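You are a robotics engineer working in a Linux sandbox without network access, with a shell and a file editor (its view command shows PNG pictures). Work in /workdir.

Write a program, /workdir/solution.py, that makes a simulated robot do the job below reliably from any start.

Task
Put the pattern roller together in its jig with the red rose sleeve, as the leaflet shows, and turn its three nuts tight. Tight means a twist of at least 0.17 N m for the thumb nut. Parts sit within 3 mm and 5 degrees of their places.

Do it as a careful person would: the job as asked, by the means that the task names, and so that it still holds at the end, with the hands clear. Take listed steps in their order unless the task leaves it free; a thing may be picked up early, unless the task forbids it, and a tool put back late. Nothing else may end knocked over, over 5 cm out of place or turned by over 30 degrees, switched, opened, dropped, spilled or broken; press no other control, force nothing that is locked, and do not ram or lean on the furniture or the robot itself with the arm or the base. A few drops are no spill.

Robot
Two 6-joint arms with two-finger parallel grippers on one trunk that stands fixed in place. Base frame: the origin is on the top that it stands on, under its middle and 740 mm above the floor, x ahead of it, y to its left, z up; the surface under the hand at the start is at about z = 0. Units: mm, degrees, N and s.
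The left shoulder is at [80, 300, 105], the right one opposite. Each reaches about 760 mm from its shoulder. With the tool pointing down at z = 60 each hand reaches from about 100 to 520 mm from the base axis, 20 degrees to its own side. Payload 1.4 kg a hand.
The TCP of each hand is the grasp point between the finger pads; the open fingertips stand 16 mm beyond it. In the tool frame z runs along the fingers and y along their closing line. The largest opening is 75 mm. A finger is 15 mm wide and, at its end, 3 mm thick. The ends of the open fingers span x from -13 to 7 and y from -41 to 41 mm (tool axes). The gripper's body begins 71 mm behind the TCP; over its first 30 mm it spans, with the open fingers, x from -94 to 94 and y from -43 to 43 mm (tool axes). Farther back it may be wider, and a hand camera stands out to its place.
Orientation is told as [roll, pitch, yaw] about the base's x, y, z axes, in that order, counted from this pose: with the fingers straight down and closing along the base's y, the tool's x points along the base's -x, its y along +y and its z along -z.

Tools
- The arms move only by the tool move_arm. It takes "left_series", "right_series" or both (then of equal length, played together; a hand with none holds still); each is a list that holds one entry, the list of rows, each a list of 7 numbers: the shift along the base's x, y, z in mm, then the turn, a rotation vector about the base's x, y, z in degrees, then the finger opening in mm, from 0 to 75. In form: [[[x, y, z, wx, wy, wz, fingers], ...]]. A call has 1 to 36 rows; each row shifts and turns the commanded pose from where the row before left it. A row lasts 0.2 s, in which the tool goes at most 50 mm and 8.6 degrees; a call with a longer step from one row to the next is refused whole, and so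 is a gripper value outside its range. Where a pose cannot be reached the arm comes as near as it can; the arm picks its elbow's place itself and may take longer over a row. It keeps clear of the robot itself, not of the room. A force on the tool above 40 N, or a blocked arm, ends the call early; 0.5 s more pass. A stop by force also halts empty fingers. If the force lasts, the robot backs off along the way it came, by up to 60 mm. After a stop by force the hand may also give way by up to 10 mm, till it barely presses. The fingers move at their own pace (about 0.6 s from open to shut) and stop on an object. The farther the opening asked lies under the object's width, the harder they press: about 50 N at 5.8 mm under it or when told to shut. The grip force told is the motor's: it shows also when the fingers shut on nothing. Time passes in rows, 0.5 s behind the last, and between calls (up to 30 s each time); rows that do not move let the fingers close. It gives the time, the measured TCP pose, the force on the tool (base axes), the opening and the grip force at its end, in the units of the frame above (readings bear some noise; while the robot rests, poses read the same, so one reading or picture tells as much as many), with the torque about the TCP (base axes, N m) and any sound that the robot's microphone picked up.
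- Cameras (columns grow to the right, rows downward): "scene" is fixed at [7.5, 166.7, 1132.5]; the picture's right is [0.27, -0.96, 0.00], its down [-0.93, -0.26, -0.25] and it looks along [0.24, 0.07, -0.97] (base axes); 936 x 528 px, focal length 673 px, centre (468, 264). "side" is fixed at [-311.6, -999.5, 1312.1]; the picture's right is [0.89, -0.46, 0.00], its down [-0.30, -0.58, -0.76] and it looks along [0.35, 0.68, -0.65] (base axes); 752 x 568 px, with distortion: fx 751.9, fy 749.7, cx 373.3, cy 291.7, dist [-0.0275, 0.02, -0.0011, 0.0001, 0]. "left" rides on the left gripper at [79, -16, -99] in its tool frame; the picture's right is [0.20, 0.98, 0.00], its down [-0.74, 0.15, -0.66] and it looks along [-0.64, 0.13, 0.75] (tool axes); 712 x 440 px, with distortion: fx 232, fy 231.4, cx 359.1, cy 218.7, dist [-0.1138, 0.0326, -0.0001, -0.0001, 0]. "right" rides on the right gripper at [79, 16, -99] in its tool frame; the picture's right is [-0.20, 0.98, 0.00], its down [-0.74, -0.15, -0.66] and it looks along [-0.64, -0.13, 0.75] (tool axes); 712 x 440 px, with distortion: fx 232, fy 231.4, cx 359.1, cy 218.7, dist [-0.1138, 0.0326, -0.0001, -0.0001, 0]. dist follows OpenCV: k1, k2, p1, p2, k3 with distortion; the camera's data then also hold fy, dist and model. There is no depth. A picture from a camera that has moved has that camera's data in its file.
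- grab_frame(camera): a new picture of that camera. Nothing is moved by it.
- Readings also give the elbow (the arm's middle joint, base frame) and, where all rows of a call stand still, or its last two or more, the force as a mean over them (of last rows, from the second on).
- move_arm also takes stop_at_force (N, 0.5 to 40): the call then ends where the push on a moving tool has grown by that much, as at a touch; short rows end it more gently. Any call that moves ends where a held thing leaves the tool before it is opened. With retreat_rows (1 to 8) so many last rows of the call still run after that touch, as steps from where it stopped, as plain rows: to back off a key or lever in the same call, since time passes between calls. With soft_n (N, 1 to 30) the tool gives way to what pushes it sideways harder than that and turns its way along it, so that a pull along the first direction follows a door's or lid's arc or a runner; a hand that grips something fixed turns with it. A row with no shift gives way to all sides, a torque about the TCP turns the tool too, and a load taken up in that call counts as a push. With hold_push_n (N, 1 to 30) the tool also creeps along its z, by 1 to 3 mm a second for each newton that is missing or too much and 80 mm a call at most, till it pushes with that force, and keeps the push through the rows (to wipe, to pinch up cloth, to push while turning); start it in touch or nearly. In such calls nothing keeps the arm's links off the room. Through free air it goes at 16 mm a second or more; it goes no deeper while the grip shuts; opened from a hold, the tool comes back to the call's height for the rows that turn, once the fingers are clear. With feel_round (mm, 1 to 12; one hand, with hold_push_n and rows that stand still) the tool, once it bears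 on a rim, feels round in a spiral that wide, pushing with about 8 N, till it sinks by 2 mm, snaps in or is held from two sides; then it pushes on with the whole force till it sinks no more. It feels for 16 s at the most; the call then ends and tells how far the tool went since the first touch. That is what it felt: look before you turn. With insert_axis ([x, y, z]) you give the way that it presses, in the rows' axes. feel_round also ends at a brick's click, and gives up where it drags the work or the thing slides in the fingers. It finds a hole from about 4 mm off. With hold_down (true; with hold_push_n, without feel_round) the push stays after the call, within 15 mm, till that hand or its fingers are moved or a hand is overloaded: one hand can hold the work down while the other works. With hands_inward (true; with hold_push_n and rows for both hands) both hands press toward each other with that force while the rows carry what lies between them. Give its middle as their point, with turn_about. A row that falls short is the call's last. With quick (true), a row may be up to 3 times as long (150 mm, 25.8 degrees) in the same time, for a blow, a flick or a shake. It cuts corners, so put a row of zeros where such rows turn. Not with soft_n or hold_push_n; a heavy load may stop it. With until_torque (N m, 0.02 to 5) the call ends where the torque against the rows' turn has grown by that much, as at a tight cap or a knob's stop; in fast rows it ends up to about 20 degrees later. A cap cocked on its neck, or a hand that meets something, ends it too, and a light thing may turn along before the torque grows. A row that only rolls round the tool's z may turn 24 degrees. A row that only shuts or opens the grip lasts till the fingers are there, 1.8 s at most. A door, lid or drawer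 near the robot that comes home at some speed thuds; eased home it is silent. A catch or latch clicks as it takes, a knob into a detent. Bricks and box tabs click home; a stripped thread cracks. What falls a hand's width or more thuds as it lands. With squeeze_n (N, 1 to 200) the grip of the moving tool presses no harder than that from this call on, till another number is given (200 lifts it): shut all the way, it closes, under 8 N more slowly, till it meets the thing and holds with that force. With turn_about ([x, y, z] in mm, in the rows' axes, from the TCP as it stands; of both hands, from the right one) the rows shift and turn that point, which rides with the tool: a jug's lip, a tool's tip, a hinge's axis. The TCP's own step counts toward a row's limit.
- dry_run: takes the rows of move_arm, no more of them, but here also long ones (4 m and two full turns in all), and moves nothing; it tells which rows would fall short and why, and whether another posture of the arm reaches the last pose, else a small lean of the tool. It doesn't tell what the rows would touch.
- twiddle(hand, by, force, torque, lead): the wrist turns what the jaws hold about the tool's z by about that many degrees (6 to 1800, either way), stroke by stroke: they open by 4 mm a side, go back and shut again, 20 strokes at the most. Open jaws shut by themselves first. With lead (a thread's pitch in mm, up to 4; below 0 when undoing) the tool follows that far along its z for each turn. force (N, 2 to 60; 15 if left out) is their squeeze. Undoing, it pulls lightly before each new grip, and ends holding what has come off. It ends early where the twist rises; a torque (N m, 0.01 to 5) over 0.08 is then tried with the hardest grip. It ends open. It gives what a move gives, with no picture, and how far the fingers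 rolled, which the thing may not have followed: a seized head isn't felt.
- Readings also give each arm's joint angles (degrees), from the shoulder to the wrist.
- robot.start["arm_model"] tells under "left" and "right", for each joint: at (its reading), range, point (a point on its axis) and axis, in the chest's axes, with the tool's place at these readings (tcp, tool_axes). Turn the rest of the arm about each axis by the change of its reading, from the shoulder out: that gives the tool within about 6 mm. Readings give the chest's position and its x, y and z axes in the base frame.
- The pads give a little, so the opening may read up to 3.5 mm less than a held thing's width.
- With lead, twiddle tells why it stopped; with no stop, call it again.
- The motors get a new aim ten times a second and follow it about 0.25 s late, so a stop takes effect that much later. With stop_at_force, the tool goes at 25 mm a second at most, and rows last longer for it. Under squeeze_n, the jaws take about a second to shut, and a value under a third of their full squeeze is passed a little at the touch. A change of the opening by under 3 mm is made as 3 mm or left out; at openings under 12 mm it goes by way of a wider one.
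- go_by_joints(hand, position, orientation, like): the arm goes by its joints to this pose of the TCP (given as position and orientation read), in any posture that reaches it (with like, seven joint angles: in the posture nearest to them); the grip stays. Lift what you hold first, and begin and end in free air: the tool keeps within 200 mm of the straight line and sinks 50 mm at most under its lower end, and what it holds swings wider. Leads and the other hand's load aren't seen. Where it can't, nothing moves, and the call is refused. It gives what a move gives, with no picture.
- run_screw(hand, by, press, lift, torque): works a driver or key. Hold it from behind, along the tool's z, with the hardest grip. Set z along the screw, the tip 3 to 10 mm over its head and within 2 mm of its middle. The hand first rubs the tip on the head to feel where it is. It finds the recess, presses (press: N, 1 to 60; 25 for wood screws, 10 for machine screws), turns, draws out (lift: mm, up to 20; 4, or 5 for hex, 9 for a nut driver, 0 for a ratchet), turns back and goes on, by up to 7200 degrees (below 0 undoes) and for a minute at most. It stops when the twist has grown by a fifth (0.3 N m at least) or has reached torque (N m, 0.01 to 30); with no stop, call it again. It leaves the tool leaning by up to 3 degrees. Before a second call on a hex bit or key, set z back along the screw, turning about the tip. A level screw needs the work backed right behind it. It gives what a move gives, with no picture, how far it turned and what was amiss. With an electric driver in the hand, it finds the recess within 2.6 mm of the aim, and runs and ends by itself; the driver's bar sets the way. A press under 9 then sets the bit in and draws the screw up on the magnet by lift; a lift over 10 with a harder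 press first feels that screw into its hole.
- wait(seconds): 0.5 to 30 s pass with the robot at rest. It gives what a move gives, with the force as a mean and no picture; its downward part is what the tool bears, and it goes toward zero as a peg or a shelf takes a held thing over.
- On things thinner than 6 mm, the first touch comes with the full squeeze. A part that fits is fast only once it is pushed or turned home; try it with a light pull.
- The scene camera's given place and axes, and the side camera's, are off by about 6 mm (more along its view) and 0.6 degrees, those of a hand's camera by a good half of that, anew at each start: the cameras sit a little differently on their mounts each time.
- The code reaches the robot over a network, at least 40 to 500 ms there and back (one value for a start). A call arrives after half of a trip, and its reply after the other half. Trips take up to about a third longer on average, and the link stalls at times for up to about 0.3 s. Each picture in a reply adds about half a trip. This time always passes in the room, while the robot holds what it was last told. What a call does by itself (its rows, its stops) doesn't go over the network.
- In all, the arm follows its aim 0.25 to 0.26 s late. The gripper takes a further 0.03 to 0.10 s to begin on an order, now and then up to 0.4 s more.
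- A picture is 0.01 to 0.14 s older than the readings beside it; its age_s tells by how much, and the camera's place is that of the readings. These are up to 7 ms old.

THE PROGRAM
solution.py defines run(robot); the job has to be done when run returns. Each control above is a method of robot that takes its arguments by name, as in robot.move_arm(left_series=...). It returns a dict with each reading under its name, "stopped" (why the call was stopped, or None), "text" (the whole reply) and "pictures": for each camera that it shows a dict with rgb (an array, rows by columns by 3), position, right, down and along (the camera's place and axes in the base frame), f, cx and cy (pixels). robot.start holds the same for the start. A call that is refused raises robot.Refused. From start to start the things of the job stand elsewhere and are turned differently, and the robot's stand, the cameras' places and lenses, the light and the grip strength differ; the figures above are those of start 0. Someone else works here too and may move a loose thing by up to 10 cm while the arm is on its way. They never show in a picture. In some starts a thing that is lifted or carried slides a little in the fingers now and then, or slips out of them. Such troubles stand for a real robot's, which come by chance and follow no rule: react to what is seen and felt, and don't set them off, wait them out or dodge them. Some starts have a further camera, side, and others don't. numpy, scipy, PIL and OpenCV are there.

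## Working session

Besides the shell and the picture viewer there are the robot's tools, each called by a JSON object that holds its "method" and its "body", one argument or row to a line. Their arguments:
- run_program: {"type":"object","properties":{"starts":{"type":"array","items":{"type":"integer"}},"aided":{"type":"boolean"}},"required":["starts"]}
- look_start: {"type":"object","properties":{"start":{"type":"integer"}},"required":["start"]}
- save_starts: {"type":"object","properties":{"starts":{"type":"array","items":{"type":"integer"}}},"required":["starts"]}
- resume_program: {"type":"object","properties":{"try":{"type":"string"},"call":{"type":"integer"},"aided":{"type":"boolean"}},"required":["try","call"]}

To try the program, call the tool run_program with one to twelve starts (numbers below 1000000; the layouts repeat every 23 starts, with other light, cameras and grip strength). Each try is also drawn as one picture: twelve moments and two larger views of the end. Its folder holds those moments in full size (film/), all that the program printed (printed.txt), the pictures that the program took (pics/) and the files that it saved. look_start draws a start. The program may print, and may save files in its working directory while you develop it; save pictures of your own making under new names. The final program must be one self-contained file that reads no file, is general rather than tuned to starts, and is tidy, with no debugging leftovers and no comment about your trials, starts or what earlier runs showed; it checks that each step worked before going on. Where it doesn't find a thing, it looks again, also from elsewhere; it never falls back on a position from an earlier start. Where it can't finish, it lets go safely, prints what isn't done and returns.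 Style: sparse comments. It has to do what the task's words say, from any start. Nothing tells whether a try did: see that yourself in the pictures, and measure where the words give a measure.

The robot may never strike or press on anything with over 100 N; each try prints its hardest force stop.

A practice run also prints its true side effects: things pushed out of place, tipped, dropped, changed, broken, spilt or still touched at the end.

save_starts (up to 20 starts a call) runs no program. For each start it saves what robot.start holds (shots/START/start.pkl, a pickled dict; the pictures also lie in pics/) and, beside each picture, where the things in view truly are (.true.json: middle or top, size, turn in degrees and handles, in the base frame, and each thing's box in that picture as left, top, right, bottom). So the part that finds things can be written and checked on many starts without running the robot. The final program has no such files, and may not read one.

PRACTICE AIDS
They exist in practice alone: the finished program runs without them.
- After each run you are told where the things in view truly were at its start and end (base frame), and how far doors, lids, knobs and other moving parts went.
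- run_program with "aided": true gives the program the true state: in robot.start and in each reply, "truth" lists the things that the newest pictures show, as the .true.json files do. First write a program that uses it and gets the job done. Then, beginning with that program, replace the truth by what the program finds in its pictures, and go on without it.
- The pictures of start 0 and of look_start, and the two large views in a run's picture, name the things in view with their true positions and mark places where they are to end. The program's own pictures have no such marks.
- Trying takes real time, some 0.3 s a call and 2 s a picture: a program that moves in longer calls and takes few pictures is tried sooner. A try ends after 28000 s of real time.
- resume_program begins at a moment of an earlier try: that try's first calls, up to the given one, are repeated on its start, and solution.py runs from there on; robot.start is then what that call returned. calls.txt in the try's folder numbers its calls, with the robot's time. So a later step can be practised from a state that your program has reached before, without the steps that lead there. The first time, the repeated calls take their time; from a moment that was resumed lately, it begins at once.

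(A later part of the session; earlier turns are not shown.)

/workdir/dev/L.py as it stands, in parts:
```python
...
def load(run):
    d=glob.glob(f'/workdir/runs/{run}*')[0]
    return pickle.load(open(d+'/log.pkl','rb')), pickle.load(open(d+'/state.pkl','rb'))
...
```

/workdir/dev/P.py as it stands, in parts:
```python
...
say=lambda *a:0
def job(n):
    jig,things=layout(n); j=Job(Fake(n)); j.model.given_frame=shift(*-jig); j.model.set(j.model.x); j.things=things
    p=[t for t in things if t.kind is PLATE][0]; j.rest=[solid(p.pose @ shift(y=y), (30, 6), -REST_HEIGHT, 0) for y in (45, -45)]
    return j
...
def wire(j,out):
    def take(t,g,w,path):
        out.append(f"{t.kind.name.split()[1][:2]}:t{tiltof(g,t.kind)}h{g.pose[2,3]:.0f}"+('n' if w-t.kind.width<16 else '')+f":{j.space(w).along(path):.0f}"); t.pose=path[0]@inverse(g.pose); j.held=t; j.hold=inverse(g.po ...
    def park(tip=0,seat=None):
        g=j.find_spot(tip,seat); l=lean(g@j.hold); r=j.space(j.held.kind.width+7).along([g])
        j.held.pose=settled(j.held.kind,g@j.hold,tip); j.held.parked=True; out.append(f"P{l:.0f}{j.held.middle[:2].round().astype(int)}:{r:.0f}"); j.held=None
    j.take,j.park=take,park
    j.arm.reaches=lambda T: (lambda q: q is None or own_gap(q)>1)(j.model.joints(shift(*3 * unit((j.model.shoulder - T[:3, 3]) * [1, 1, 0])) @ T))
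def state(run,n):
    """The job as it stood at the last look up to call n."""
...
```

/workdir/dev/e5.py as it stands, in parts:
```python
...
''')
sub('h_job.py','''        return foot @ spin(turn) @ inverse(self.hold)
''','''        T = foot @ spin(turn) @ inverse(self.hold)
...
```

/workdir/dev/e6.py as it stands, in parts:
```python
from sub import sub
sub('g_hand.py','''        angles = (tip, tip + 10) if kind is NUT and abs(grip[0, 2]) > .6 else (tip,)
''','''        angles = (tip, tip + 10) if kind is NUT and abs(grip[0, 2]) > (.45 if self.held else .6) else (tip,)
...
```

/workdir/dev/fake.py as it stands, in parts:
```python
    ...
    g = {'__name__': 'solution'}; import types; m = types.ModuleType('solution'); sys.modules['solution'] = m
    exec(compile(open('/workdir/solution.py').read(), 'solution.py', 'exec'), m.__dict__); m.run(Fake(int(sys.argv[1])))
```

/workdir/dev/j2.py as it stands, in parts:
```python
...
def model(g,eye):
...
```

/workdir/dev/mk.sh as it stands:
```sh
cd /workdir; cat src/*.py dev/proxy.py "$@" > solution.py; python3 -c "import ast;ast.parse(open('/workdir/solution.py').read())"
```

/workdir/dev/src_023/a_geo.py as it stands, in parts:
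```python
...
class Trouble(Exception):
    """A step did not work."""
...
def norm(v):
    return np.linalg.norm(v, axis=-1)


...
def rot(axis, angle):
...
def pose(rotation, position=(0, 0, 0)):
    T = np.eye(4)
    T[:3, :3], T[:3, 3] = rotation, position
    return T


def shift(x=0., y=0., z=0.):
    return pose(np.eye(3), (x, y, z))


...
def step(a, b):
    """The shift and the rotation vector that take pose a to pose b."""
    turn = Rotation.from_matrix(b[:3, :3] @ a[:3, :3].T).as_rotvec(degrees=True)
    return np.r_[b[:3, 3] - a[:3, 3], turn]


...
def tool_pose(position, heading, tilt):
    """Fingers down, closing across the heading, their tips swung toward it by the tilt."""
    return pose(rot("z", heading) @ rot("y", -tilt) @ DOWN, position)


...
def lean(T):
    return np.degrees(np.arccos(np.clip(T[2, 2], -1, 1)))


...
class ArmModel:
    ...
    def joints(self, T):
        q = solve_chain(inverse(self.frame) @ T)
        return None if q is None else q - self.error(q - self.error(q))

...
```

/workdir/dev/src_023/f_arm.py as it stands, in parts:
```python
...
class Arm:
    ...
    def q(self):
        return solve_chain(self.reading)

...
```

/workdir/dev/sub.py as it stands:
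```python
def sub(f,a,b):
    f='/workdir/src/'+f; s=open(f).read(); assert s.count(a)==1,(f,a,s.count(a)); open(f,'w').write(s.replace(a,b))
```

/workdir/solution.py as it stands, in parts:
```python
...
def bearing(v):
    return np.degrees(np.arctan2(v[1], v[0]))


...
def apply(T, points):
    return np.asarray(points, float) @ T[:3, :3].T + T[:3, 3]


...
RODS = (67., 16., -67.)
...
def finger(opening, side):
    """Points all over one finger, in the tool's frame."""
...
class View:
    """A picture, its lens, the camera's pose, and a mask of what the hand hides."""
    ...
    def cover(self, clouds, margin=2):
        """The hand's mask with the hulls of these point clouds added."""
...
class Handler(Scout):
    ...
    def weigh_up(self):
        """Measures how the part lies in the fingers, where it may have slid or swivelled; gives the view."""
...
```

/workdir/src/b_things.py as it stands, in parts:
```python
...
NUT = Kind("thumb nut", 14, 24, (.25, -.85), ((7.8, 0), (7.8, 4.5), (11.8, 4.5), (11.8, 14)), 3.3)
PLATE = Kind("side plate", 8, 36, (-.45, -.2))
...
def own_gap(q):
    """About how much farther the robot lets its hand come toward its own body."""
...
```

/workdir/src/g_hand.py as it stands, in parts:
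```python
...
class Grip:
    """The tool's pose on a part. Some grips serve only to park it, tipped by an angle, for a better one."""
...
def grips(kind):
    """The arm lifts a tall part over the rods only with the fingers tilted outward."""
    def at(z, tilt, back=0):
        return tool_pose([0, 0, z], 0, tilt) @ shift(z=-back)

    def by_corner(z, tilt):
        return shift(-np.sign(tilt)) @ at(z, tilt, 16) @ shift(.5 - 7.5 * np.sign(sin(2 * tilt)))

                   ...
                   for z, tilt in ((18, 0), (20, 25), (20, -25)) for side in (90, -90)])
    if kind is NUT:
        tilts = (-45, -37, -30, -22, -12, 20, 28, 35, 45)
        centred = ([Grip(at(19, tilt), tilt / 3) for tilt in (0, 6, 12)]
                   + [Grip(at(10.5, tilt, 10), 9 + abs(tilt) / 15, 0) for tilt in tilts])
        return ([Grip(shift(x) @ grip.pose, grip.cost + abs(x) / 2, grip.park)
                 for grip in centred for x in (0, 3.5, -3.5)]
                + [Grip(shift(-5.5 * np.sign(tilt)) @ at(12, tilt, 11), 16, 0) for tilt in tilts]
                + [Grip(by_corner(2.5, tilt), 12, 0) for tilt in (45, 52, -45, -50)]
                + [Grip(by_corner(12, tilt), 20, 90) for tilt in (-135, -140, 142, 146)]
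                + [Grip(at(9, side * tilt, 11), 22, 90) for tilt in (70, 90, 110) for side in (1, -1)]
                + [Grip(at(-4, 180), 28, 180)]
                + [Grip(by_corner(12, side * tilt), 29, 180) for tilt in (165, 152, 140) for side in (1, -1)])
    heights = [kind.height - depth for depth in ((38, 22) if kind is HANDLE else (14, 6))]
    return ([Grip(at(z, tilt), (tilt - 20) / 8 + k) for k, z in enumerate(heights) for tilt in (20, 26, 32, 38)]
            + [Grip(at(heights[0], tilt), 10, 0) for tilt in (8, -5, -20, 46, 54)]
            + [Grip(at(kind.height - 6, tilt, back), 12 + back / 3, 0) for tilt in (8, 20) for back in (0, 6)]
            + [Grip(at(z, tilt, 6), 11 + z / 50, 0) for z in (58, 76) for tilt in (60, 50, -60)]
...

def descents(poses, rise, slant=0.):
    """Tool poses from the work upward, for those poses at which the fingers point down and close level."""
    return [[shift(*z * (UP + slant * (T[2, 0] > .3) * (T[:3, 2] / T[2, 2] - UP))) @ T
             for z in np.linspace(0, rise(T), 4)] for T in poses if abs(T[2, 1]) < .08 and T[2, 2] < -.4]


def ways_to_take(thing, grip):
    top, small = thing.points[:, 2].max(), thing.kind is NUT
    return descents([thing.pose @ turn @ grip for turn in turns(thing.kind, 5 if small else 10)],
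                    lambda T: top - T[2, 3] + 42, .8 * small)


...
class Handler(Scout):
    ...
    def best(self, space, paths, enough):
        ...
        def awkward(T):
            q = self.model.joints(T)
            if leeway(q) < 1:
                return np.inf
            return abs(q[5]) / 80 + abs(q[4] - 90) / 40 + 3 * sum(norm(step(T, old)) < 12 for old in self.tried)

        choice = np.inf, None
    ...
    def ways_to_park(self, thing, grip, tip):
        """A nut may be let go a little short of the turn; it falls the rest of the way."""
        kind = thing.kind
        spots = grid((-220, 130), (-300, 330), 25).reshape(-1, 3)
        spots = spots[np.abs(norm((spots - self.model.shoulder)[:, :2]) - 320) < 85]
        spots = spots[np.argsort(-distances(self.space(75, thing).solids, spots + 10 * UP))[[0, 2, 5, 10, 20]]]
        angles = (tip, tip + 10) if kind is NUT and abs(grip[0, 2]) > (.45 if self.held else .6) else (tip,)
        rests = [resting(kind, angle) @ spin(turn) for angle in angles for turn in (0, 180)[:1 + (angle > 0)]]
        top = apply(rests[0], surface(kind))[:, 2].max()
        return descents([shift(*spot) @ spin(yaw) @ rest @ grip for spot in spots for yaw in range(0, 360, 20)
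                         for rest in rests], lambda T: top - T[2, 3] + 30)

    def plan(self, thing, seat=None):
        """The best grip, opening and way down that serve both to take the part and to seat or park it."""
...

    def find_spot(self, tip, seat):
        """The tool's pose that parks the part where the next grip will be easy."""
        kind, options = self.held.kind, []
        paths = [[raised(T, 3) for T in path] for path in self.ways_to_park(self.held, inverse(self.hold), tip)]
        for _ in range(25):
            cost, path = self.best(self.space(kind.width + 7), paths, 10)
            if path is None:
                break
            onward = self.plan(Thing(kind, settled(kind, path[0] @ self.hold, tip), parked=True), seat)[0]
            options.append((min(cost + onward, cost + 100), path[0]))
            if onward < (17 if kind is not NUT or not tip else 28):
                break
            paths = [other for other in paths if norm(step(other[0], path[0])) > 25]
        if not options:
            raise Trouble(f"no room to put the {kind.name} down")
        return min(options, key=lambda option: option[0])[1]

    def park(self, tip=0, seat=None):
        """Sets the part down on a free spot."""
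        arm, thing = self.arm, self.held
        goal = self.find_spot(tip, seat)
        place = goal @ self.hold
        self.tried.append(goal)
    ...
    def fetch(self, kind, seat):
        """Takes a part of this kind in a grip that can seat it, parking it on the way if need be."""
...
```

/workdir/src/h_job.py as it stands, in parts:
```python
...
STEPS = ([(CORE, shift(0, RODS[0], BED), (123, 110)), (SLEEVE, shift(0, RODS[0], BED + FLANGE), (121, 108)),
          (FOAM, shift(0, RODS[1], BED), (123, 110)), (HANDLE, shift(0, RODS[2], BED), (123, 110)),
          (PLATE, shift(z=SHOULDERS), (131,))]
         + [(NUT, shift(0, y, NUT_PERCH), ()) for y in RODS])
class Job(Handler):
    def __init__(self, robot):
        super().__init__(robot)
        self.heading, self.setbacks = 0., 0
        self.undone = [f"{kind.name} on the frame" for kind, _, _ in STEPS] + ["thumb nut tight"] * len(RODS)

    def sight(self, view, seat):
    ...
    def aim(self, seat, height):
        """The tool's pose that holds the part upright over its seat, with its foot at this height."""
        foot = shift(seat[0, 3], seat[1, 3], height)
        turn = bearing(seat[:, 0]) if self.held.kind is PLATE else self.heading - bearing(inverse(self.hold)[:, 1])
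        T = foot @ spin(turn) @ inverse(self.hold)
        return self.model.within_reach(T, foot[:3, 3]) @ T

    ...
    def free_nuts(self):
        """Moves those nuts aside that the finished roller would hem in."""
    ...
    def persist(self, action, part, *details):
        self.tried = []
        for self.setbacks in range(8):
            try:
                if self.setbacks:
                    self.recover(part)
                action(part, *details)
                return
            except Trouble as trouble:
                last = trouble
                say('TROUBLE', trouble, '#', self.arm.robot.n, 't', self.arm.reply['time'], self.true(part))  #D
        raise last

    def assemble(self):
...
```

```bash
cd /workdir/dev; cat > e7.py <<'EOF'
from sub import sub
sub('g_hand.py','''    def at(z, tilt, back=0):
        return tool_pose([0, 0, z], 0, tilt) @ shift(z=-back)
''','''    def at(z, tilt, back=0, roll=0):
        return tool_pose([0, 0, z], 0, tilt) @ pose(rot("x", roll)) @ shift(z=-back)
''')
sub('g_hand.py','''                + [Grip(by_corner(2.5, tilt), 12, 0) for tilt in (45, 52, -45, -50)]
''','''                + [Grip(shift(x) @ at(13, tilt, 10, roll), 17, 0)
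                   for x in (3.5, 5.5) for tilt in (-25, -21, -16) for roll in (10, -10)]
                + [Grip(by_corner(2.5, tilt), 12, 0) for tilt in (45, 52, -45, -50)]
''')
sub('g_hand.py','''def descents(poses, rise, slant=0.):
    """Tool poses from the work upward, for those poses at which the fingers point down and close level."""
''','''def descents(poses, rise, slant=0., askew=.08):
    """Tool poses from the work upward, for those poses at which the fingers point down and close about level."""
''')
sub('g_hand.py','if abs(T[2, 1]) < .08 and T[2, 2] < -.4]','if abs(T[2, 1]) < askew and T[2, 2] < -.4]')
sub('g_hand.py','lambda T: top - T[2, 3] + 42, .8 * small)','lambda T: top - T[2, 3] + 42, .8 * small, .2 if small else .08)')
sub('g_hand.py','''                         for rest in rests], lambda T: top - T[2, 3] + 30)''','''                         for rest in rests], lambda T: top - T[2, 3] + 30, askew=.25 if kind is NUT else .08)''')
sub('g_hand.py','''            return abs(q[5]) / 80 + abs(q[4] - 90) / 40 + 3 * sum(norm(step(T, old)) < 12 for old in self.tried)
''','''            failures = sum(norm(step(T, old)) < 12 for old in self.tried)
            return abs(q[5]) / 80 + abs(q[4] - 90) / 40 + 15 * abs(T[2, 1]) + 3 * failures
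''')
sub('g_hand.py','''    def find_spot(self, tip, seat):
        """The tool's pose that parks the part where the next grip will be easy."""
        kind, options = self.held.kind, []
''','''    def find_spot(self, tip, seat):
        """The tool's pose that parks the part where the next grip will be easy, if there is room."""
        kind, options = self.held.kind, []
''')
sub('g_hand.py','''        if not options:
            raise Trouble(f"no room to put the {kind.name} down")
        return min(options, key=lambda option: option[0])[1]

    def park(self, tip=0, seat=None):
        """Sets the part down on a free spot."""
        arm, thing = self.arm, self.held
        goal = self.find_spot(tip, seat)
''','''        return min(options, key=lambda option: option[0], default=(0, None))[1]

    def park(self, wanted=0, seat=None):
        """Sets the part down on a free spot, tipped as wanted if that can be done."""
        arm, thing = self.arm, self.held
        for tip in dict.fromkeys([wanted, 0] + [90, 180] * (thing.kind is NUT) + [90] * (thing.kind is not PLATE)):
            goal = self.find_spot(tip, seat)
            if goal is not None:
                break
        else:
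            raise Trouble(f"no room to put the {thing.kind.name} down")
''')
sub('h_job.py','''            except Trouble as trouble:
                last = trouble
''','''            except Trouble as trouble:
                print(f"Setback: {trouble}.")
''')
sub('h_job.py','''        raise last
''','''        raise Trouble(f"too many setbacks with the {part.kind.name}")
''')
EOF
python3 e7.py
cat > q8.py <<'EOF'
exec(open('/workdir/dev/P.py').read())
for n in (75,440):
    j=state('023_start117',n); j.held=None
    nut=min((t for t in j.things if t.kind is NUT),key=lambda t:norm(t.middle-[-215,-32,7]))
    t=time.time(); c,ch=j.plan(nut,STEPS[-1][1]); print(n,c,ch and (ch[0].pose[:3,3],ch[0].pose[2,1],ch[1],[round(own_gap(j.model.joints(T)),1) for T in ch[2]]),time.time()-t)
    out=[]; wire(j,out); t=time.time()
    try:
        if n==75: j.free_nuts()
        else: j.fetch(NUT,STEPS[-1][1])
    except Trouble as e: print(e)
    print(out,time.time()-t)
j=state('023_start136',375); print(j.held.kind.name, lean(j.arm.pose@j.hold))
for tip in (90,0,180):
    t=time.time(); g=j.find_spot(tip,STEPS[-1][1]); print(tip, None if g is None else ((g@j.hold)[:3,3], lean(g@j.hold)), time.time()-t)
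EOF
timeout 280 python3 q8.py; cat mc.py
```

```text
75 28.218551199929834 (array([ 9.03,  1.74, 22.19]), np.float64(-0.1621145397667547), 32, [np.float64(6.1), np.float64(7.2), np.float64(4.0), np.float64(4.0)]) 4.591440439224243
[] 9.140995979309082
440 28.2069253115394 (array([ 9.03,  1.74, 22.19]), np.float64(-0.1621145397667547), 32, [np.float64(5.8), np.float64(6.8), np.float64(3.6), np.float64(3.7)]) 4.405528545379639
['nu:t-21h22n:3', 'P0[-195  175]:14', 'nu:t0h19:8'] 4.586955785751343
thumb nut 179.33133862712484
90 (array([-75.28, 270.57,  17.05]), np.float64(99.99999999999996)) 3.3835926055908203
0 None 0.005485057830810547
180 (array([-145.61, -123.95,   18.84]), np.float64(170.00000000000014)) 0.5928032398223877
"""Random falls: is there a plan?"""
exec(open('/workdir/dev/P.py').read())
rng=np.random.default_rng(int(sys.argv[1])); T_END=time.time()+float(sys.argv[2])
for trial in range(1000):
    if time.time()>T_END: break
    n=int(rng.integers(23)); k=int(rng.integers(8)); j=job(n); x=j.model.x.copy(); x[:6]=rng.normal(0,1.8,6); j.model.set(x); out=[]; wire(j,out)
    for kind,seat,_ in STEPS[:k]:
        t=[t for t in j.things if t.kind is kind and not t.mounted][0]; t.pose,t.mounted=seat,True
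    kind,seat,_=STEPS[k]; t=[t for t in j.things if t.kind is kind and not t.mounted][0]; start=t.middle*[1,1,0]
    tip=0 if kind is PLATE else rng.choice([0,180,90],p=[.45,.45,.1]) if kind is NUT else 90
    for _ in range(200):
        p=start+(seat[:3,3]*[1,1,0]-start)*rng.uniform(0,.4)+rng.normal(0,65,3)*[1,1,0]
        t.pose=shift(*p)@spin(rng.uniform(0,360))@resting(kind,tip)
        if distances(j.space(75,t).solids,t.points).min()>0: break
    desc=f"L{n} k{k} {kind.name.split()[1]} {t.middle.round().astype(int)} tip{tip} r{norm((t.middle-j.model.shoulder)[:2]):.0f} a{wrap(bearing(t.pose[:,2 if kind is not PLATE else 1])-bearing(t.middle-j.model.shoulder)):.0f}"; t0=time.time()
    others=[o for o in j.things if o is not t and o.kind is kind and not o.mounted]
    for o in others: o.mounted=True
    try: j.fetch(kind,seat); ok='ok'
    except Trouble as e: ok='FAIL '+str(e)
    print(desc,ok,*out,f'cpu{time.time()-t0:.0f}',flush=True)
```

```bash
cd /workdir/dev; cat > e8.py <<'EOF'
from sub import sub
sub('h_job.py','''            except Trouble as trouble:
                print(f"Setback''','''            except (Trouble, ValueError) as trouble:
                print(f"Setback''')
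sub('h_job.py','''        except Trouble as trouble:
            print(f"Stopped: {trouble}.")
    print("Not done: " + ", ".join(job.undone) + "." if job.undone else "The roller is together and its nuts are tight.")''','''        except Exception as trouble:
            print(f"Stopped: {trouble}.")
            import traceback; say(traceback.format_exc()[-600:])  #D
    if job.undone:
        print(f"Not done: {', '.join(job.undone)}.")
    else:
        print("The roller is together and its nuts are tight.")''')
sub('h_job.py','''        self.undone = [f"{kind.name} on the frame" for kind, _, _ in STEPS] + ["thumb nut tight"] * len(RODS)
''','''        self.undone = [f"fitting a {kind.name}" for kind, _, _ in STEPS] + ["tightening a thumb nut"] * len(RODS)
''')
EOF
python3 e8.py; cat > clean.sh <<'EOF'
cd /workdir; python3 - <<'PY'
import glob,re,ast
t=''.join(open(f).read().rstrip('\n')+'\n\n\n' for f in sorted(glob.glob('src/*.py')))
t='\n'.join(l for l in t.split('\n') if not l.endswith('#D'))
t=re.sub(r'\n{4,}','\n\n\n',t).rstrip('\n')+'\n'
ast.parse(t); open('/workdir/solution.py','w').write(t); print(len(t.split('\n')),'lines; longest',max(map(len,t.split('\n'))))
PY
EOF
sh clean.sh; python3 -m pyflakes ../solution.py 2>&1 | head; cd /workdir; sh dev/mk.sh dev/w0.py; cd /tmp/fk; timeout 120 python3 /workdir/dev/fake.py 0 90 | tail -3; tail -5 out.txt | cut -c1-200; cd /workdir/dev; cat > q9.py <<'EOF'
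exec(open('/workdir/dev/P.py').read())
exec(open('/workdir/dev/L.py').read().split('def view')[0]) if 0 else 0
L=pickle.load(open('/workdir/runs/023_start136/log.pkl','rb'))
for n in (245,285,288):
    j=state('023_start136',n)
    if not j.held: print('none'); continue
    o=[o for o in L if o.get('things') and o['n']<=n][-1]
    def look():
        v=View(o['pictures']['left'],o['camera']); T=o['tool']
        body = np.array(list(product((-94, 8), (-60, 60), (-62, -95))))
        v.hidden = v.cover([apply(T, p) for p in [body, *[finger(round(o['width']), side) for side in (1, -1)]]], 5); return v
    j.arm.look=look; j.true=lambda *a:''; h=j.hold.copy(); j.weigh_up(); print(n,step(h,j.hold)); j.heading=bearing(j.arm.pose[:,1]); print(j.aim(STEPS[-1][1],141)[:3,3])
EOF
timeout 100 python3 q9.py
```

```text
1766 lines; longest 120
python3.13: No module named pyflakes
Stopped: can't find the jig.
Not done: fitting a wooden core, fitting a rose sleeve, fitting a foam roller, fitting a wooden handle, fitting a side plate, fitting a thumb nut, fitting a thumb nut, fitting a thumb nut, tightening a thumb nut, tightening a thumb nut, tightening a thumb nut.
  File "solution.py", line 1125, in orient
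    raise Trouble("can't find the jig")
solution.Trouble: can't find the jig

END ['fitting a wooden core', 'fitting a rose sleeve', 'fitting a foam roller', 'fitting a wooden handle', 'fitting a side plate', 'fitting a thumb nut', 'fitting a thumb nut', 'fitting a thumb nut', 
245 [-0.21  0.85 -1.14 -0.08 -3.7   0.01]
[ -0.61 -68.91 161.1 ]
285 [-1.19  0.33 -0.77 -0.06 -1.26  0.  ]
[ -2.33 -68.05 160.84]
288 [-0.44  0.45 -0.38 -0.03 -1.1  -0.01]
[ -2.27 -68.1  162.  ]
```

{"method": "run_program", "body": {
  "starts": [140,159,160,146,156,157,158,142,147,150],
  "aided": true
}}

```text
start 140: the program ran to its end; ended at 1128 s after 694 calls; force stops 0; side effects: roller nut is still touched; picture: runs/024_start140/film.png
truly, at the start (base frame, mm): wooden core middle [347.0, 583.0, 50.0], turned 4.0 degrees; rose sleeve middle [223.0, 530.0, 48.0], turned -150.0 degrees; foam roller middle [425.0, 527.0, 50.0], turned 133.0 degrees; wooden handle middle [219.0, 130.0, 14.0], turned -19.0 degrees; side plate middle [422.0, 259.0, 18.0], turned -75.0 degrees; thumb nut middle [110.0, 369.0, 7.0], turned 150.0 degrees; thumb nut middle [225.0, 272.0, 7.0], turned -122.0 degrees; thumb nut middle [448.0, 441.0, 7.0], turned 18.0 degrees; door leaflet middle [614.0, -290.0, 133.0], turned -90.0 degrees; roller frame middle [325.0, 400.0, 74.0], turned -90.0 degrees; long beading strip middle [345.0, -68.0, 8.0], turned 0.0 degrees; ribbed sleeve middle [395.0, 670.0, 48.0], turned 0.0 degrees; knob holder middle [435.0, -575.0, 13.0], turned -90.0 degrees; long beading strip middle [345.0, -20.0, 8.0], turned 2.0 degrees; cork block middle [285.0, -575.0, 20.0], turned 2.0 degrees; corner rose middle [385.0, 38.0, 10.0], turned -94.0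 degrees
truly, at the end (base frame, mm): wooden core middle [325.0, 467.0, 67.0], turned 0.0 degrees; rose sleeve middle [325.0, 467.0, 69.0], turned -165.0 degrees; foam roller middle [326.0, 416.0, 67.0], turned 148.0 degrees; wooden handle middle [327.0, 333.0, 68.0], turned -100.0 degrees; side plate middle [327.0, 399.0, 123.0], turned -90.0 degrees; thumb nut middle [326.0, 333.0, 134.0], turned 135.0 degrees; thumb nut middle [326.0, 467.0, 134.0], turned -168.0 degrees; thumb nut middle [326.0, 416.0, 136.0], turned 156.0 degrees; roller frame middle [326.0, 400.0, 74.0], turned -90.0 degrees; door leaflet middle [614.0, -290.0, 133.0], turned -90.0 degrees; plate rest middle [422.0, 259.0, 7.0], turned -75.0 degrees; long beading strip middle [345.0, -68.0, 8.0], turned 0.0 degrees; ribbed sleeve middle [395.0, 670.0, 48.0], turned 0.0 degrees; roller leaflet middle [614.0, 400.0, 133.0], turned -90.0 degrees; knob holder middle [435.0, -575.0, 13.0], turned -90.0 degrees; long beading strip middle [345.0, -20.0, 8.0], turned 2.0 degrees

start 159: the program ran to its end; ended at 897 s after 558 calls; force stops 0; side effects: none; picture: runs/024_start159/film.png
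truly, at the start (base frame, mm): wooden core middle [414.0, 371.0, 50.0], turned 35.0 degrees; rose sleeve middle [167.0, 288.0, 48.0], turned -155.0 degrees; foam roller middle [427.0, 244.0, 50.0], turned -20.0 degrees; wooden handle middle [154.0, 18.0, 51.0], turned 95.0 degrees; side plate middle [425.0, 94.0, 18.0], turned -69.0 degrees; thumb nut middle [295.0, 44.0, 7.0], turned -58.0 degrees; thumb nut middle [120.0, 101.0, 7.0], turned 50.0 degrees; thumb nut middle [225.0, 73.0, 7.0], turned 122.0 degrees; long beading strip middle [345.0, -268.0, 8.0], turned 0.0 degrees; long beading strip middle [345.0, -220.0, 8.0], turned 2.0 degrees; roller frame middle [325.0, 200.0, 74.0], turned -90.0 degrees; corner rose middle [385.0, -162.0, 10.0], turned -94.0 degrees; corner rose middle [450.0, -162.0, 10.0], turned -85.0 degrees; ribbed sleeve middle [395.0, 470.0, 48.0], turned 0.0 degrees; short beading strip middle [275.0, -160.0, 8.0], turned -88.0 degrees; corner rose middle [385.0, -100.0, 10.0], turned -87.0 degrees
truly, at the end (base frame, mm): wooden core middle [326.0, 268.0, 67.0], turned 20.0 degrees; rose sleeve middle [326.0, 269.0, 69.0], turned 144.0 degrees; foam roller middle [325.0, 216.0, 67.0], turned -45.0 degrees; wooden handle middle [324.0, 133.0, 68.0], turned 135.0 degrees; side plate middle [324.0, 201.0, 123.0], turned -90.0 degrees; thumb nut middle [326.0, 268.0, 134.0], turned -39.0 degrees; thumb nut middle [324.0, 134.0, 134.0], turned 114.0 degrees; thumb nut middle [325.0, 217.0, 134.0], turned 140.0 degrees; long beading strip middle [345.0, -268.0, 8.0], turned 0.0 degrees; long beading strip middle [345.0, -220.0, 8.0], turned 2.0 degrees; corner rose middle [385.0, -162.0, 10.0], turned -94.0 degrees; roller frame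 middle [325.0, 201.0, 74.0], turned -91.0 degrees; corner rose middle [450.0, -162.0, 10.0], turned -85.0 degrees; plate rest middle [425.0, 94.0, 7.0], turned -69.0 degrees; short beading strip middle [275.0, -160.0, 8.0], turned -88.0 degrees; corner rose middle [385.0, -100.0, 10.0], turned -87.0 degrees
The roller is together and its nuts are tight.

start 160: the program ran to its end; ended at 1165 s after 814 calls; force stops 0; side effects: none; picture: runs/024_start160/film.png
truly, at the start (base frame, mm): wooden core middle [292.0, 631.0, 50.0], turned 177.0 degrees; rose sleeve middle [179.0, 421.0, 48.0], turned -1.0 degrees; foam roller middle [222.0, 597.0, 50.0], turned 106.0 degrees; wooden handle middle [197.0, 308.0, 51.0], turned 89.0 degrees; side plate middle [443.0, 338.0, 18.0], turned -92.0 degrees; thumb nut middle [254.0, 449.0, 7.0], turned 92.0 degrees; thumb nut middle [269.0, 138.0, 7.0], turned -72.0 degrees; thumb nut middle [262.0, 319.0, 7.0], turned -31.0 degrees; plate rest middle [443.0, 338.0, 7.0], turned -92.0 degrees; roller frame middle [325.0, 400.0, 74.0], turned -90.0 degrees; door leaflet middle [614.0, -290.0, 133.0], turned -90.0 degrees; corner rose middle [385.0, 100.0, 10.0], turned -87.0 degrees; roller leaflet middle [595.0, 428.0, 133.0], turned -91.0 degrees; corner rose middle [450.0, 100.0, 10.0], turned -92.0 degrees; long beading strip middle [345.0, -68.0, 8.0], turned 0.0 degrees; short beading strip middle [275.0, 95.0, 8.0], turned -91.0 degrees
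truly, at the end (base frame, mm): wooden core middle [326.0, 468.0, 67.0], turned 152.0 degrees; rose sleeve middle [325.0, 468.0, 69.0], turned -5.0 degrees; foam roller middle [326.0, 417.0, 67.0], turned 119.0 degrees; wooden handle middle [326.0, 333.0, 68.0], turned 70.0 degrees; side plate middle [326.0, 400.0, 123.0], turned -90.0 degrees; thumb nut middle [326.0, 334.0, 137.0], turned -38.0 degrees; thumb nut middle [326.0, 417.0, 134.0], turned -61.0 degrees; thumb nut middle [326.0, 468.0, 134.0], turned -48.0 degrees; roller frame middle [326.0, 401.0, 74.0], turned -90.0 degrees; plate rest middle [443.0, 338.0, 7.0], turned -92.0 degrees; door leaflet middle [614.0, -290.0, 133.0], turned -90.0 degrees; long beading strip middle [345.0, -68.0, 8.0], turned 0.0 degrees; corner rose middle [385.0, 100.0, 10.0], turned -87.0 degrees; roller leaflet middle [595.0, 428.0, 133.0], turned -91.0 degrees; short beading strip middle [275.0, 95.0, 8.0], turned -91.0 degrees; knob holder middle [435.0, -575.0, 13.0], turned -90.0 degrees
Setback: the rose sleeve is not where it was.
Setback: the rose sleeve is not where it was.

start 146: the program ran to its end; ended at 1066 s after 644 calls; force stops 0; side effects: none; picture: runs/024_start146/film.png
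truly, at the start (base frame, mm): wooden core middle [253.0, 269.0, 50.0], turned 63.0 degrees; rose sleeve middle [199.0, 615.0, 48.0], turned -112.0 degrees; foam roller middle [305.0, 510.0, 50.0], turned 36.0 degrees; wooden handle middle [216.0, 167.0, 51.0], turned -77.0 degrees; side plate middle [421.0, 226.0, 18.0], turned -93.0 degrees; thumb nut middle [160.0, 437.0, 7.0], turned 159.0 degrees; thumb nut middle [257.0, 412.0, 7.0], turned 122.0 degrees; thumb nut middle [323.0, 176.0, 7.0], turned 44.0 degrees; door leaflet middle [614.0, -340.0, 133.0], turned -90.0 degrees; long beading strip middle [345.0, -118.0, 8.0], turned 0.0 degrees; ribbed sleeve middle [395.0, 620.0, 48.0], turned 0.0 degrees; long beading strip middle [345.0, -70.0, 8.0], turned 2.0 degrees; roller frame middle [325.0, 350.0, 74.0], turned -90.0 degrees; corner rose middle [385.0, -12.0, 10.0], turned -94.0 degrees; corner rose middle [450.0, -12.0, 10.0], turned -85.0 degrees; short beading strip middle [275.0, -10.0, 8.0], turned -88.0 degrees
truly, at the end (base frame, mm): wooden core middle [325.0, 417.0, 67.0], turned 88.0 degrees; rose sleeve middle [325.0, 417.0, 69.0], turned -137.0 degrees; foam roller middle [325.0, 367.0, 67.0], turned 76.0 degrees; wooden handle middle [324.0, 283.0, 68.0], turned -43.0 degrees; side plate middle [325.0, 350.0, 123.0], turned -91.0 degrees; thumb nut middle [325.0, 367.0, 134.0], turned 99.0 degrees; thumb nut middle [324.0, 284.0, 134.0], turned 138.0 degrees; thumb nut middle [326.0, 418.0, 134.0], turned 143.0 degrees; plate rest middle [421.0, 226.0, 7.0], turned -93.0 degrees; door leaflet middle [614.0, -340.0, 133.0], turned -90.0 degrees; roller frame middle [325.0, 351.0, 74.0], turned -91.0 degrees; long beading strip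 middle [345.0, -118.0, 8.0], turned 0.0 degrees; corner rose middle [385.0, 50.0, 10.0], turned -87.0 degrees; long beading strip middle [345.0, -70.0, 8.0], turned 2.0 degrees; corner rose middle [450.0, 50.0, 10.0], turned -92.0 degrees; short beading strip middle [275.0, 45.0, 8.0], turned -91.0 degrees
The roller is together and its nuts are tight.

start 156: the program ran to its end; ended at 981 s after 589 calls; force stops 0; side effects: none; picture: runs/024_start156/film.png
truly, at the start (base frame, mm): wooden core middle [185.0, 236.0, 50.0], turned -112.0 degrees; rose sleeve middle [299.0, 545.0, 48.0], turned 162.0 degrees; foam roller middle [302.0, 642.0, 50.0], turned 18.0 degrees; wooden handle middle [225.0, 474.0, 51.0], turned 124.0 degrees; side plate middle [430.0, 236.0, 18.0], turned -91.0 degrees; thumb nut middle [100.0, 138.0, 7.0], turned -80.0 degrees; thumb nut middle [283.0, 166.0, 7.0], turned -136.0 degrees; thumb nut middle [416.0, 447.0, 7.0], turned 94.0 degrees; plate rest middle [430.0, 236.0, 7.0], turned -91.0 degrees; roller frame middle [325.0, 400.0, 74.0], turned -90.0 degrees; door leaflet middle [614.0, -290.0, 133.0], turned -90.0 degrees; corner rose middle [385.0, 100.0, 10.0], turned -87.0 degrees; corner rose middle [450.0, 100.0, 10.0], turned -92.0 degrees; roller leaflet middle [612.0, 415.0, 133.0], turned -90.0 degrees; long beading strip middle [345.0, -68.0, 8.0], turned 0.0 degrees; short beading strip middle [275.0, 95.0, 8.0], turned -91.0 degrees
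truly, at the end (base frame, mm): wooden core middle [326.0, 467.0, 67.0], turned -61.0 degrees; rose sleeve middle [325.0, 466.0, 69.0], turned 146.0 degrees; foam roller middle [325.0, 416.0, 67.0], turned 38.0 degrees; wooden handle middle [325.0, 333.0, 68.0], turned 93.0 degrees; side plate middle [325.0, 399.0, 123.0], turned -90.0 degrees; thumb nut middle [324.0, 333.0, 134.0], turned 21.0 degrees; thumb nut middle [326.0, 467.0, 134.0], turned -104.0 degrees; thumb nut middle [325.0, 416.0, 134.0], turned 44.0 degrees; roller frame middle [325.0, 400.0, 74.0], turned -91.0 degrees; door leaflet middle [614.0, -290.0, 133.0], turned -90.0 degrees; ribbed sleeve middle [395.0, 670.0, 48.0], turned 0.0 degrees; long beading strip middle [345.0, -68.0, 8.0], turned 0.0 degrees; knob holder middle [435.0, -575.0, 13.0], turned -90.0 degrees; long beading strip middle [345.0, -20.0, 8.0], turned 2.0 degrees; roller leaflet middle [612.0, 415.0, 133.0], turned -90.0 degrees; cork block middle [285.0, -575.0, 20.0], turned 2.0 degrees
The roller is together and its nuts are tight.

start 157: the program ran to its end; ended at 1092 s after 691 calls; force stops 0; side effects: roller nut is still touched; picture: runs/024_start157/film.png
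truly, at the start (base frame, mm): wooden core middle [421.0, 474.0, 50.0], turned -125.0 degrees; rose sleeve middle [135.0, 513.0, 48.0], turned 153.0 degrees; foam roller middle [229.0, 441.0, 50.0], turned -22.0 degrees; wooden handle middle [223.0, 259.0, 51.0], turned 103.0 degrees; side plate middle [423.0, 288.0, 18.0], turned -108.0 degrees; thumb nut middle [164.0, 327.0, 7.0], turned 98.0 degrees; thumb nut middle [284.0, 265.0, 7.0], turned -112.0 degrees; thumb nut middle [282.0, 139.0, 7.0], turned 60.0 degrees; plate rest middle [423.0, 288.0, 7.0], turned -108.0 degrees; roller frame middle [325.0, 400.0, 74.0], turned -90.0 degrees; door leaflet middle [614.0, -290.0, 133.0], turned -90.0 degrees; corner rose middle [385.0, 100.0, 10.0], turned -87.0 degrees; corner rose middle [450.0, 100.0, 10.0], turned -92.0 degrees; short beading strip middle [275.0, 95.0, 8.0], turned -91.0 degrees; long beading strip middle [345.0, -68.0, 8.0], turned 0.0 degrees; roller leaflet middle [611.0, 474.0, 133.0], turned -90.0 degrees
truly, at the end (base frame, mm): wooden core middle [325.0, 467.0, 67.0], turned -131.0 degrees; rose sleeve middle [325.0, 468.0, 69.0], turned 116.0 degrees; foam roller middle [325.0, 415.0, 67.0], turned 7.0 degrees; wooden handle middle [325.0, 332.0, 68.0], turned 103.0 degrees; side plate middle [325.0, 399.0, 123.0], turned -91.0 degrees; thumb nut middle [324.0, 333.0, 134.0], turned 40.0 degrees; thumb nut middle [325.0, 416.0, 134.0], turned 31.0 degrees; thumb nut middle [326.0, 466.0, 134.0], turned 116.0 degrees; roller frame middle [325.0, 400.0, 74.0], turned -91.0 degrees; door leaflet middle [614.0, -290.0, 133.0], turned -90.0 degrees; ribbed sleeve middle [395.0, 670.0, 48.0], turned 0.0 degrees; plate rest middle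 [423.0, 288.0, 7.0], turned -108.0 degrees; long beading strip middle [345.0, -68.0, 8.0], turned 0.0 degrees; roller leaflet middle [611.0, 474.0, 133.0], turned -90.0 degrees; knob holder middle [435.0, -575.0, 13.0], turned -90.0 degrees; long beading strip middle [345.0, -20.0, 8.0], turned 2.0 degrees
Setback: the thumb nut is not in the fingers.
Setback: the arm was stopped on its way.

start 158: the program ran to its end; ended at 1017 s after 681 calls; force stops 0; side effects: none; picture: runs/024_start158/film.png
truly, at the start (base frame, mm): wooden core middle [173.0, 221.0, 50.0], turned -98.0 degrees; rose sleeve middle [360.0, 364.0, 48.0], turned 4.0 degrees; foam roller middle [439.0, 309.0, 50.0], turned 108.0 degrees; wooden handle middle [235.0, 249.0, 51.0], turned 92.0 degrees; side plate middle [454.0, 80.0, 18.0], turned -93.0 degrees; thumb nut middle [255.0, 148.0, 7.0], turned -97.0 degrees; thumb nut middle [179.0, 103.0, 7.0], turned 131.0 degrees; thumb nut middle [302.0, -9.0, 7.0], turned -44.0 degrees; long beading strip middle [345.0, -268.0, 8.0], turned 0.0 degrees; roller frame middle [325.0, 200.0, 74.0], turned -90.0 degrees; long beading strip middle [345.0, -220.0, 8.0], turned 2.0 degrees; corner rose middle [385.0, -162.0, 10.0], turned -94.0 degrees; ribbed sleeve middle [395.0, 470.0, 48.0], turned 0.0 degrees; corner rose middle [450.0, -162.0, 10.0], turned -85.0 degrees; roller leaflet middle [600.0, 212.0, 133.0], turned -89.0 degrees; short beading strip middle [275.0, -160.0, 8.0], turned -88.0 degrees
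truly, at the end (base frame, mm): wooden core middle [325.0, 268.0, 67.0], turned -88.0 degrees; rose sleeve middle [325.0, 268.0, 69.0], turned -55.0 degrees; foam roller middle [326.0, 217.0, 67.0], turned 47.0 degrees; wooden handle middle [325.0, 133.0, 68.0], turned 70.0 degrees; side plate middle [324.0, 201.0, 123.0], turned -90.0 degrees; thumb nut middle [324.0, 134.0, 134.0], turned -133.0 degrees; thumb nut middle [326.0, 268.0, 134.0], turned 166.0 degrees; thumb nut middle [325.0, 217.0, 134.0], turned -48.0 degrees; long beading strip middle [345.0, -268.0, 8.0], turned 0.0 degrees; long beading strip middle [345.0, -220.0, 8.0], turned 2.0 degrees; roller frame middle [325.0, 201.0, 74.0], turned -90.0 degrees; corner rose middle [385.0, -162.0, 10.0], turned -94.0 degrees; corner rose middle [450.0, -162.0, 10.0], turned -85.0 degrees; short beading strip middle [275.0, -160.0, 8.0], turned -88.0 degrees; corner rose middle [385.0, -100.0, 10.0], turned -87.0 degrees; corner rose middle [450.0, -100.0, 10.0], turned -92.0 degrees
The roller is together and its nuts are tight.

start 142: the program ran to its end; ended at 1246 s after 701 calls; force stops 0; side effects: roller nut is still touched; picture: runs/024_start142/film.png
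truly, at the start (base frame, mm): wooden core middle [241.0, 373.0, 50.0], turned -121.0 degrees; rose sleeve middle [317.0, 568.0, 48.0], turned -143.0 degrees; foam roller middle [148.0, 583.0, 50.0], turned -41.0 degrees; wooden handle middle [195.0, 300.0, 51.0], turned 109.0 degrees; side plate middle [411.0, 218.0, 18.0], turned -86.0 degrees; thumb nut middle [296.0, 267.0, 7.0], turned -102.0 degrees; thumb nut middle [203.0, 227.0, 7.0], turned 18.0 degrees; thumb nut middle [449.0, 410.0, 7.0], turned 106.0 degrees; plate rest middle [411.0, 218.0, 7.0], turned -86.0 degrees; roller frame middle [325.0, 400.0, 74.0], turned -90.0 degrees; door leaflet middle [614.0, -290.0, 133.0], turned -90.0 degrees; corner rose middle [385.0, 100.0, 10.0], turned -87.0 degrees; corner rose middle [450.0, 100.0, 10.0], turned -92.0 degrees; roller leaflet middle [607.0, 413.0, 133.0], turned -90.0 degrees; short beading strip middle [275.0, 95.0, 8.0], turned -91.0 degrees; long beading strip middle [345.0, -68.0, 8.0], turned 0.0 degrees
truly, at the end (base frame, mm): wooden core middle [326.0, 468.0, 67.0], turned -125.0 degrees; rose sleeve middle [325.0, 467.0, 69.0], turned -158.0 degrees; foam roller middle [325.0, 417.0, 67.0], turned -34.0 degrees; wooden handle middle [325.0, 334.0, 68.0], turned 83.0 degrees; side plate middle [326.0, 401.0, 123.0], turned -90.0 degrees; thumb nut middle [325.0, 334.0, 137.0], turned 170.0 degrees; thumb nut middle [326.0, 468.0, 134.0], turned 75.0 degrees; thumb nut middle [325.0, 417.0, 134.0], turned 50.0 degrees; roller frame middle [325.0, 401.0, 74.0], turned -90.0 degrees; plate rest middle [411.0, 218.0, 7.0], turned -86.0 degrees; door leaflet middle [614.0, -290.0, 133.0], turned -90.0 degrees; long beading strip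 middle [345.0, -68.0, 8.0], turned 0.0 degrees; corner rose middle [385.0, 100.0, 10.0], turned -87.0 degrees; short beading strip middle [275.0, 95.0, 8.0], turned -91.0 degrees; roller leaflet middle [607.0, 413.0, 133.0], turned -90.0 degrees; corner rose middle [450.0, 100.0, 10.0], turned -92.0 degrees
Setback: the wooden core is not in the fingers.
Setback: the wooden core is not in the fingers.
Setback: the side plate is not in the fingers.
Setback: the side plate is not in the fingers.
Setback: the thumb nut is not where it was.

start 147: the program ran to its end; ended at 1102 s after 642 calls; force stops 0; side effects: none; picture: runs/024_start147/film.png
truly, at the start (base frame, mm): wooden core middle [223.0, 202.0, 50.0], turned -34.0 degrees; rose sleeve middle [445.0, 267.0, 48.0], turned -23.0 degrees; foam roller middle [292.0, 425.0, 50.0], turned -155.0 degrees; wooden handle middle [155.0, 146.0, 51.0], turned 46.0 degrees; side plate middle [439.0, 121.0, 18.0], turned -90.0 degrees; thumb nut middle [247.0, 28.0, 7.0], turned -50.0 degrees; thumb nut middle [385.0, -15.0, 7.0], turned -146.0 degrees; thumb nut middle [361.0, 46.0, 7.0], turned 4.0 degrees; long beading strip middle [345.0, -268.0, 8.0], turned 0.0 degrees; long beading strip middle [345.0, -220.0, 8.0], turned 2.0 degrees; roller frame middle [325.0, 200.0, 74.0], turned -90.0 degrees; corner rose middle [385.0, -162.0, 10.0], turned -94.0 degrees; corner rose middle [450.0, -162.0, 10.0], turned -85.0 degrees; ribbed sleeve middle [395.0, 470.0, 48.0], turned 0.0 degrees; plate rest middle [439.0, 121.0, 7.0], turned -90.0 degrees; short beading strip middle [275.0, -160.0, 8.0], turned -88.0 degrees
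truly, at the end (base frame, mm): wooden core middle [325.0, 267.0, 67.0], turned -12.0 degrees; rose sleeve middle [325.0, 268.0, 69.0], turned -74.0 degrees; foam roller middle [326.0, 216.0, 67.0], turned 108.0 degrees; wooden handle middle [324.0, 133.0, 68.0], turned 66.0 degrees; side plate middle [325.0, 201.0, 123.0], turned -91.0 degrees; thumb nut middle [324.0, 133.0, 134.0], turned -90.0 degrees; thumb nut middle [326.0, 267.0, 134.0], turned -133.0 degrees; thumb nut middle [325.0, 216.0, 134.0], turned 4.0 degrees; long beading strip middle [345.0, -268.0, 8.0], turned 0.0 degrees; long beading strip middle [345.0, -220.0, 8.0], turned 2.0 degrees; corner rose middle [385.0, -162.0, 10.0], turned -94.0 degrees; roller frame middle [325.0, 200.0, 74.0], turned -91.0 degrees; corner rose middle [450.0, -162.0, 10.0], turned -85.0 degrees; plate rest middle [439.0, 121.0, 7.0], turned -90.0 degrees; short beading strip middle [275.0, -160.0, 8.0], turned -88.0 degrees; corner rose middle [385.0, -100.0, 10.0], turned -87.0 degrees
Setback: the rose sleeve is not where it was.
The roller is together and its nuts are tight.

start 150: the program ran to its end; ended at 992 s after 565 calls; force stops 0; side effects: none; picture: runs/024_start150/film.png
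truly, at the start (base frame, mm): wooden core middle [211.0, 505.0, 50.0], turned 124.0 degrees; rose sleeve middle [275.0, 711.0, 48.0], turned -152.0 degrees; foam roller middle [128.0, 474.0, 50.0], turned 71.0 degrees; wooden handle middle [220.0, 307.0, 51.0], turned -171.0 degrees; side plate middle [448.0, 245.0, 18.0], turned -84.0 degrees; thumb nut middle [224.0, 177.0, 7.0], turned -148.0 degrees; thumb nut middle [282.0, 209.0, 7.0], turned 136.0 degrees; thumb nut middle [392.0, 516.0, 7.0], turned -71.0 degrees; plate rest middle [448.0, 245.0, 7.0], turned -84.0 degrees; roller frame middle [325.0, 400.0, 74.0], turned -90.0 degrees; door leaflet middle [614.0, -290.0, 133.0], turned -90.0 degrees; roller leaflet middle [605.0, 377.0, 133.0], turned -92.0 degrees; corner rose middle [385.0, 100.0, 10.0], turned -87.0 degrees; corner rose middle [450.0, 100.0, 10.0], turned -92.0 degrees; long beading strip middle [345.0, -68.0, 8.0], turned 0.0 degrees; short beading strip middle [275.0, 95.0, 8.0], turned -91.0 degrees
truly, at the end (base frame, mm): wooden core middle [325.0, 467.0, 67.0], turned 92.0 degrees; rose sleeve middle [324.0, 467.0, 69.0], turned 162.0 degrees; foam roller middle [326.0, 416.0, 67.0], turned 55.0 degrees; wooden handle middle [325.0, 333.0, 68.0], turned 174.0 degrees; side plate middle [325.0, 399.0, 123.0], turned -91.0 degrees; thumb nut middle [326.0, 467.0, 134.0], turned -36.0 degrees; thumb nut middle [325.0, 416.0, 134.0], turned -152.0 degrees; thumb nut middle [324.0, 333.0, 134.0], turned -74.0 degrees; door leaflet middle [614.0, -290.0, 133.0], turned -90.0 degrees; roller frame middle [325.0, 400.0, 74.0], turned -91.0 degrees; long beading strip middle [345.0, -68.0, 8.0], turned 0.0 degrees; roller leaflet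 middle [605.0, 377.0, 133.0], turned -92.0 degrees; knob holder middle [435.0, -575.0, 13.0], turned -90.0 degrees; long beading strip middle [345.0, -20.0, 8.0], turned 2.0 degrees; cork block middle [285.0, -575.0, 20.0], turned 2.0 degrees; ribbed sleeve middle [395.0, 670.0, 48.0], turned 0.0 degrees
The roller is together and its nuts are tight.
```

```bash
cd /workdir; grep -E "TROUBLE|END|blocked|Overtime" runs/024_*/out.txt | cut -c1-190; for r in 140 159 150 160; do echo $r; grep MARK runs/024_start$r/out.txt | tr '\n' ';' | cut -c1-700; echo; done
```

```text
runs/024_start140/out.txt:    def ring(*a): raise Overtime()
runs/024_start140/out.txt:<run_path>.Overtime
runs/024_start140/out.txt:END ['tightening a thumb nut'] 1120.6 2300
runs/024_start142/out.txt:TROUBLE the wooden core is not in the fingers # 60 t 119.6 T[-84. -28.  50.] -117 0
runs/024_start142/out.txt:TROUBLE the wooden core is not in the fingers # 123 t 210.3 T[ 0. 67. 67.] -120 0
runs/024_start142/out.txt:TROUBLE the side plate is not in the fingers # 270 t 441.4 T[  88. -182.   18.] -84 0
runs/024_start142/out.txt:TROUBLE the side plate is not in the fingers # 306 t 501.3 T[  90. -183.   18.] -83 0
runs/024_start142/out.txt:TROUBLE the thumb nut is not where it was # 435 t 685.8 T[  0.  17. 140.] 68 0
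runs/024_start142/out.txt:    def ring(*a): raise Overtime()
runs/024_start142/out.txt:<run_path>.Overtime
runs/024_start142/out.txt:END ['tightening a thumb nut'] 1238.3 2300
runs/024_start146/out.txt:END [] 1066.2 2205
runs/024_start147/out.txt:TROUBLE the rose sleeve is not where it was # 78 t 137.6 T[137. 132.  48.] -23 0
runs/024_start147/out.txt:END [] 1101.6 2261
runs/024_start150/out.txt:END [] 992.2 2149
runs/024_start156/out.txt:END [] 980.6 2145
runs/024_start157/out.txt:TROUBLE the thumb nut is not in the fingers # 230 t 322.2 T[ -41. -135.    7.] -112 0
runs/024_start157/out.txt:TROUBLE the arm was stopped on its way # 290 t 389.1 T[ -41. -135.    7.] -112 0
runs/024_start157/out.txt:    def ring(*a): raise Overtime()
runs/024_start157/out.txt:<run_path>.Overtime
runs/024_start157/out.txt:END ['tightening a thumb nut'] 1084.9 2300
runs/024_start158/out.txt:END [] 1016.8 2165
runs/024_start159/out.txt:END [] 896.6 1946
runs/024_start160/out.txt:TROUBLE the rose sleeve is not where it was # 126 t 149.4 T[-228.   40.   48.] 0 0
runs/024_start160/out.txt:TROUBLE the rose sleeve is not where it was # 192 t 215.9 T[-228.   40.   48.] 0 0
runs/024_start160/out.txt:    def ring(*a): raise Overtime()
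runs/024_start160/out.txt:<run_path>.Overtime
runs/024_start160/out.txt:END ['tightening a thumb nut'] 1161.2 2300
140
MARK 168 10 t 171.9 real 319 cpu 24;MARK 210 9 t 235.3 real 446 cpu 34;MARK 252 8 t 297.8 real 572 cpu 45;MARK 309 7 t 396.2 real 773 cpu 57;MARK 344 6 t 447.4 real 873 cpu 67;MARK 383 5 t 499.4 real 966 cpu 73;MARK 419 4 t 546.2 real 1053 cpu 79;MARK 470 3 t 623.5 real 1199 cpu 88;MARK 565 2 t 820.6 real 1619 cpu 89;MARK 647 1 t 1004.3 real 2024 cpu 90;

159
MARK 70 10 t 113.1 real 208 cpu 12;MARK 108 9 t 157.1 real 310 cpu 14;MARK 149 8 t 203.3 real 403 cpu 15;MARK 187 7 t 252.0 real 501 cpu 16;MARK 218 6 t 283.2 real 565 cpu 17;MARK 258 5 t 323.4 real 657 cpu 19;MARK 291 4 t 358.9 real 723 cpu 21;MARK 328 3 t 397.8 real 807 cpu 22;MARK 401 2 t 562.1 real 1187 cpu 23;MARK 473 1 t 724.5 real 1562 cpu 23;MARK 556 0 t 892.8 real 1942 cpu 24;

150
MARK 68 10 t 123.9 real 221 cpu 13;MARK 101 9 t 170.5 real 325 cpu 14;MARK 143 8 t 222.3 real 427 cpu 15;MARK 179 7 t 269.6 real 532 cpu 17;MARK 218 6 t 315.0 real 622 cpu 18;MARK 254 5 t 359.9 real 710 cpu 20;MARK 292 4 t 405.3 real 805 cpu 21;MARK 330 3 t 448.6 real 891 cpu 23;MARK 396 2 t 616.3 real 1296 cpu 24;MARK 482 1 t 807.6 real 1733 cpu 25;MARK 563 0 t 988.5 real 2145 cpu 25;

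160
MARK 118 10 t 133.7 real 245 cpu 23;MARK 306 9 t 326.2 real 589 cpu 70;MARK 353 8 t 408.1 real 779 cpu 83;MARK 390 7 t 465.3 real 903 cpu 95;MARK 469 6 t 552.9 real 1058 cpu 109;MARK 502 5 t 593.1 real 1133 cpu 113;MARK 538 4 t 635.6 real 1218 cpu 116;MARK 595 3 t 705.2 real 1331 cpu 120;MARK 673 2 t 876.8 real 1694 cpu 121;MARK 772 1 t 1069.7 real 2116 cpu 122;
```

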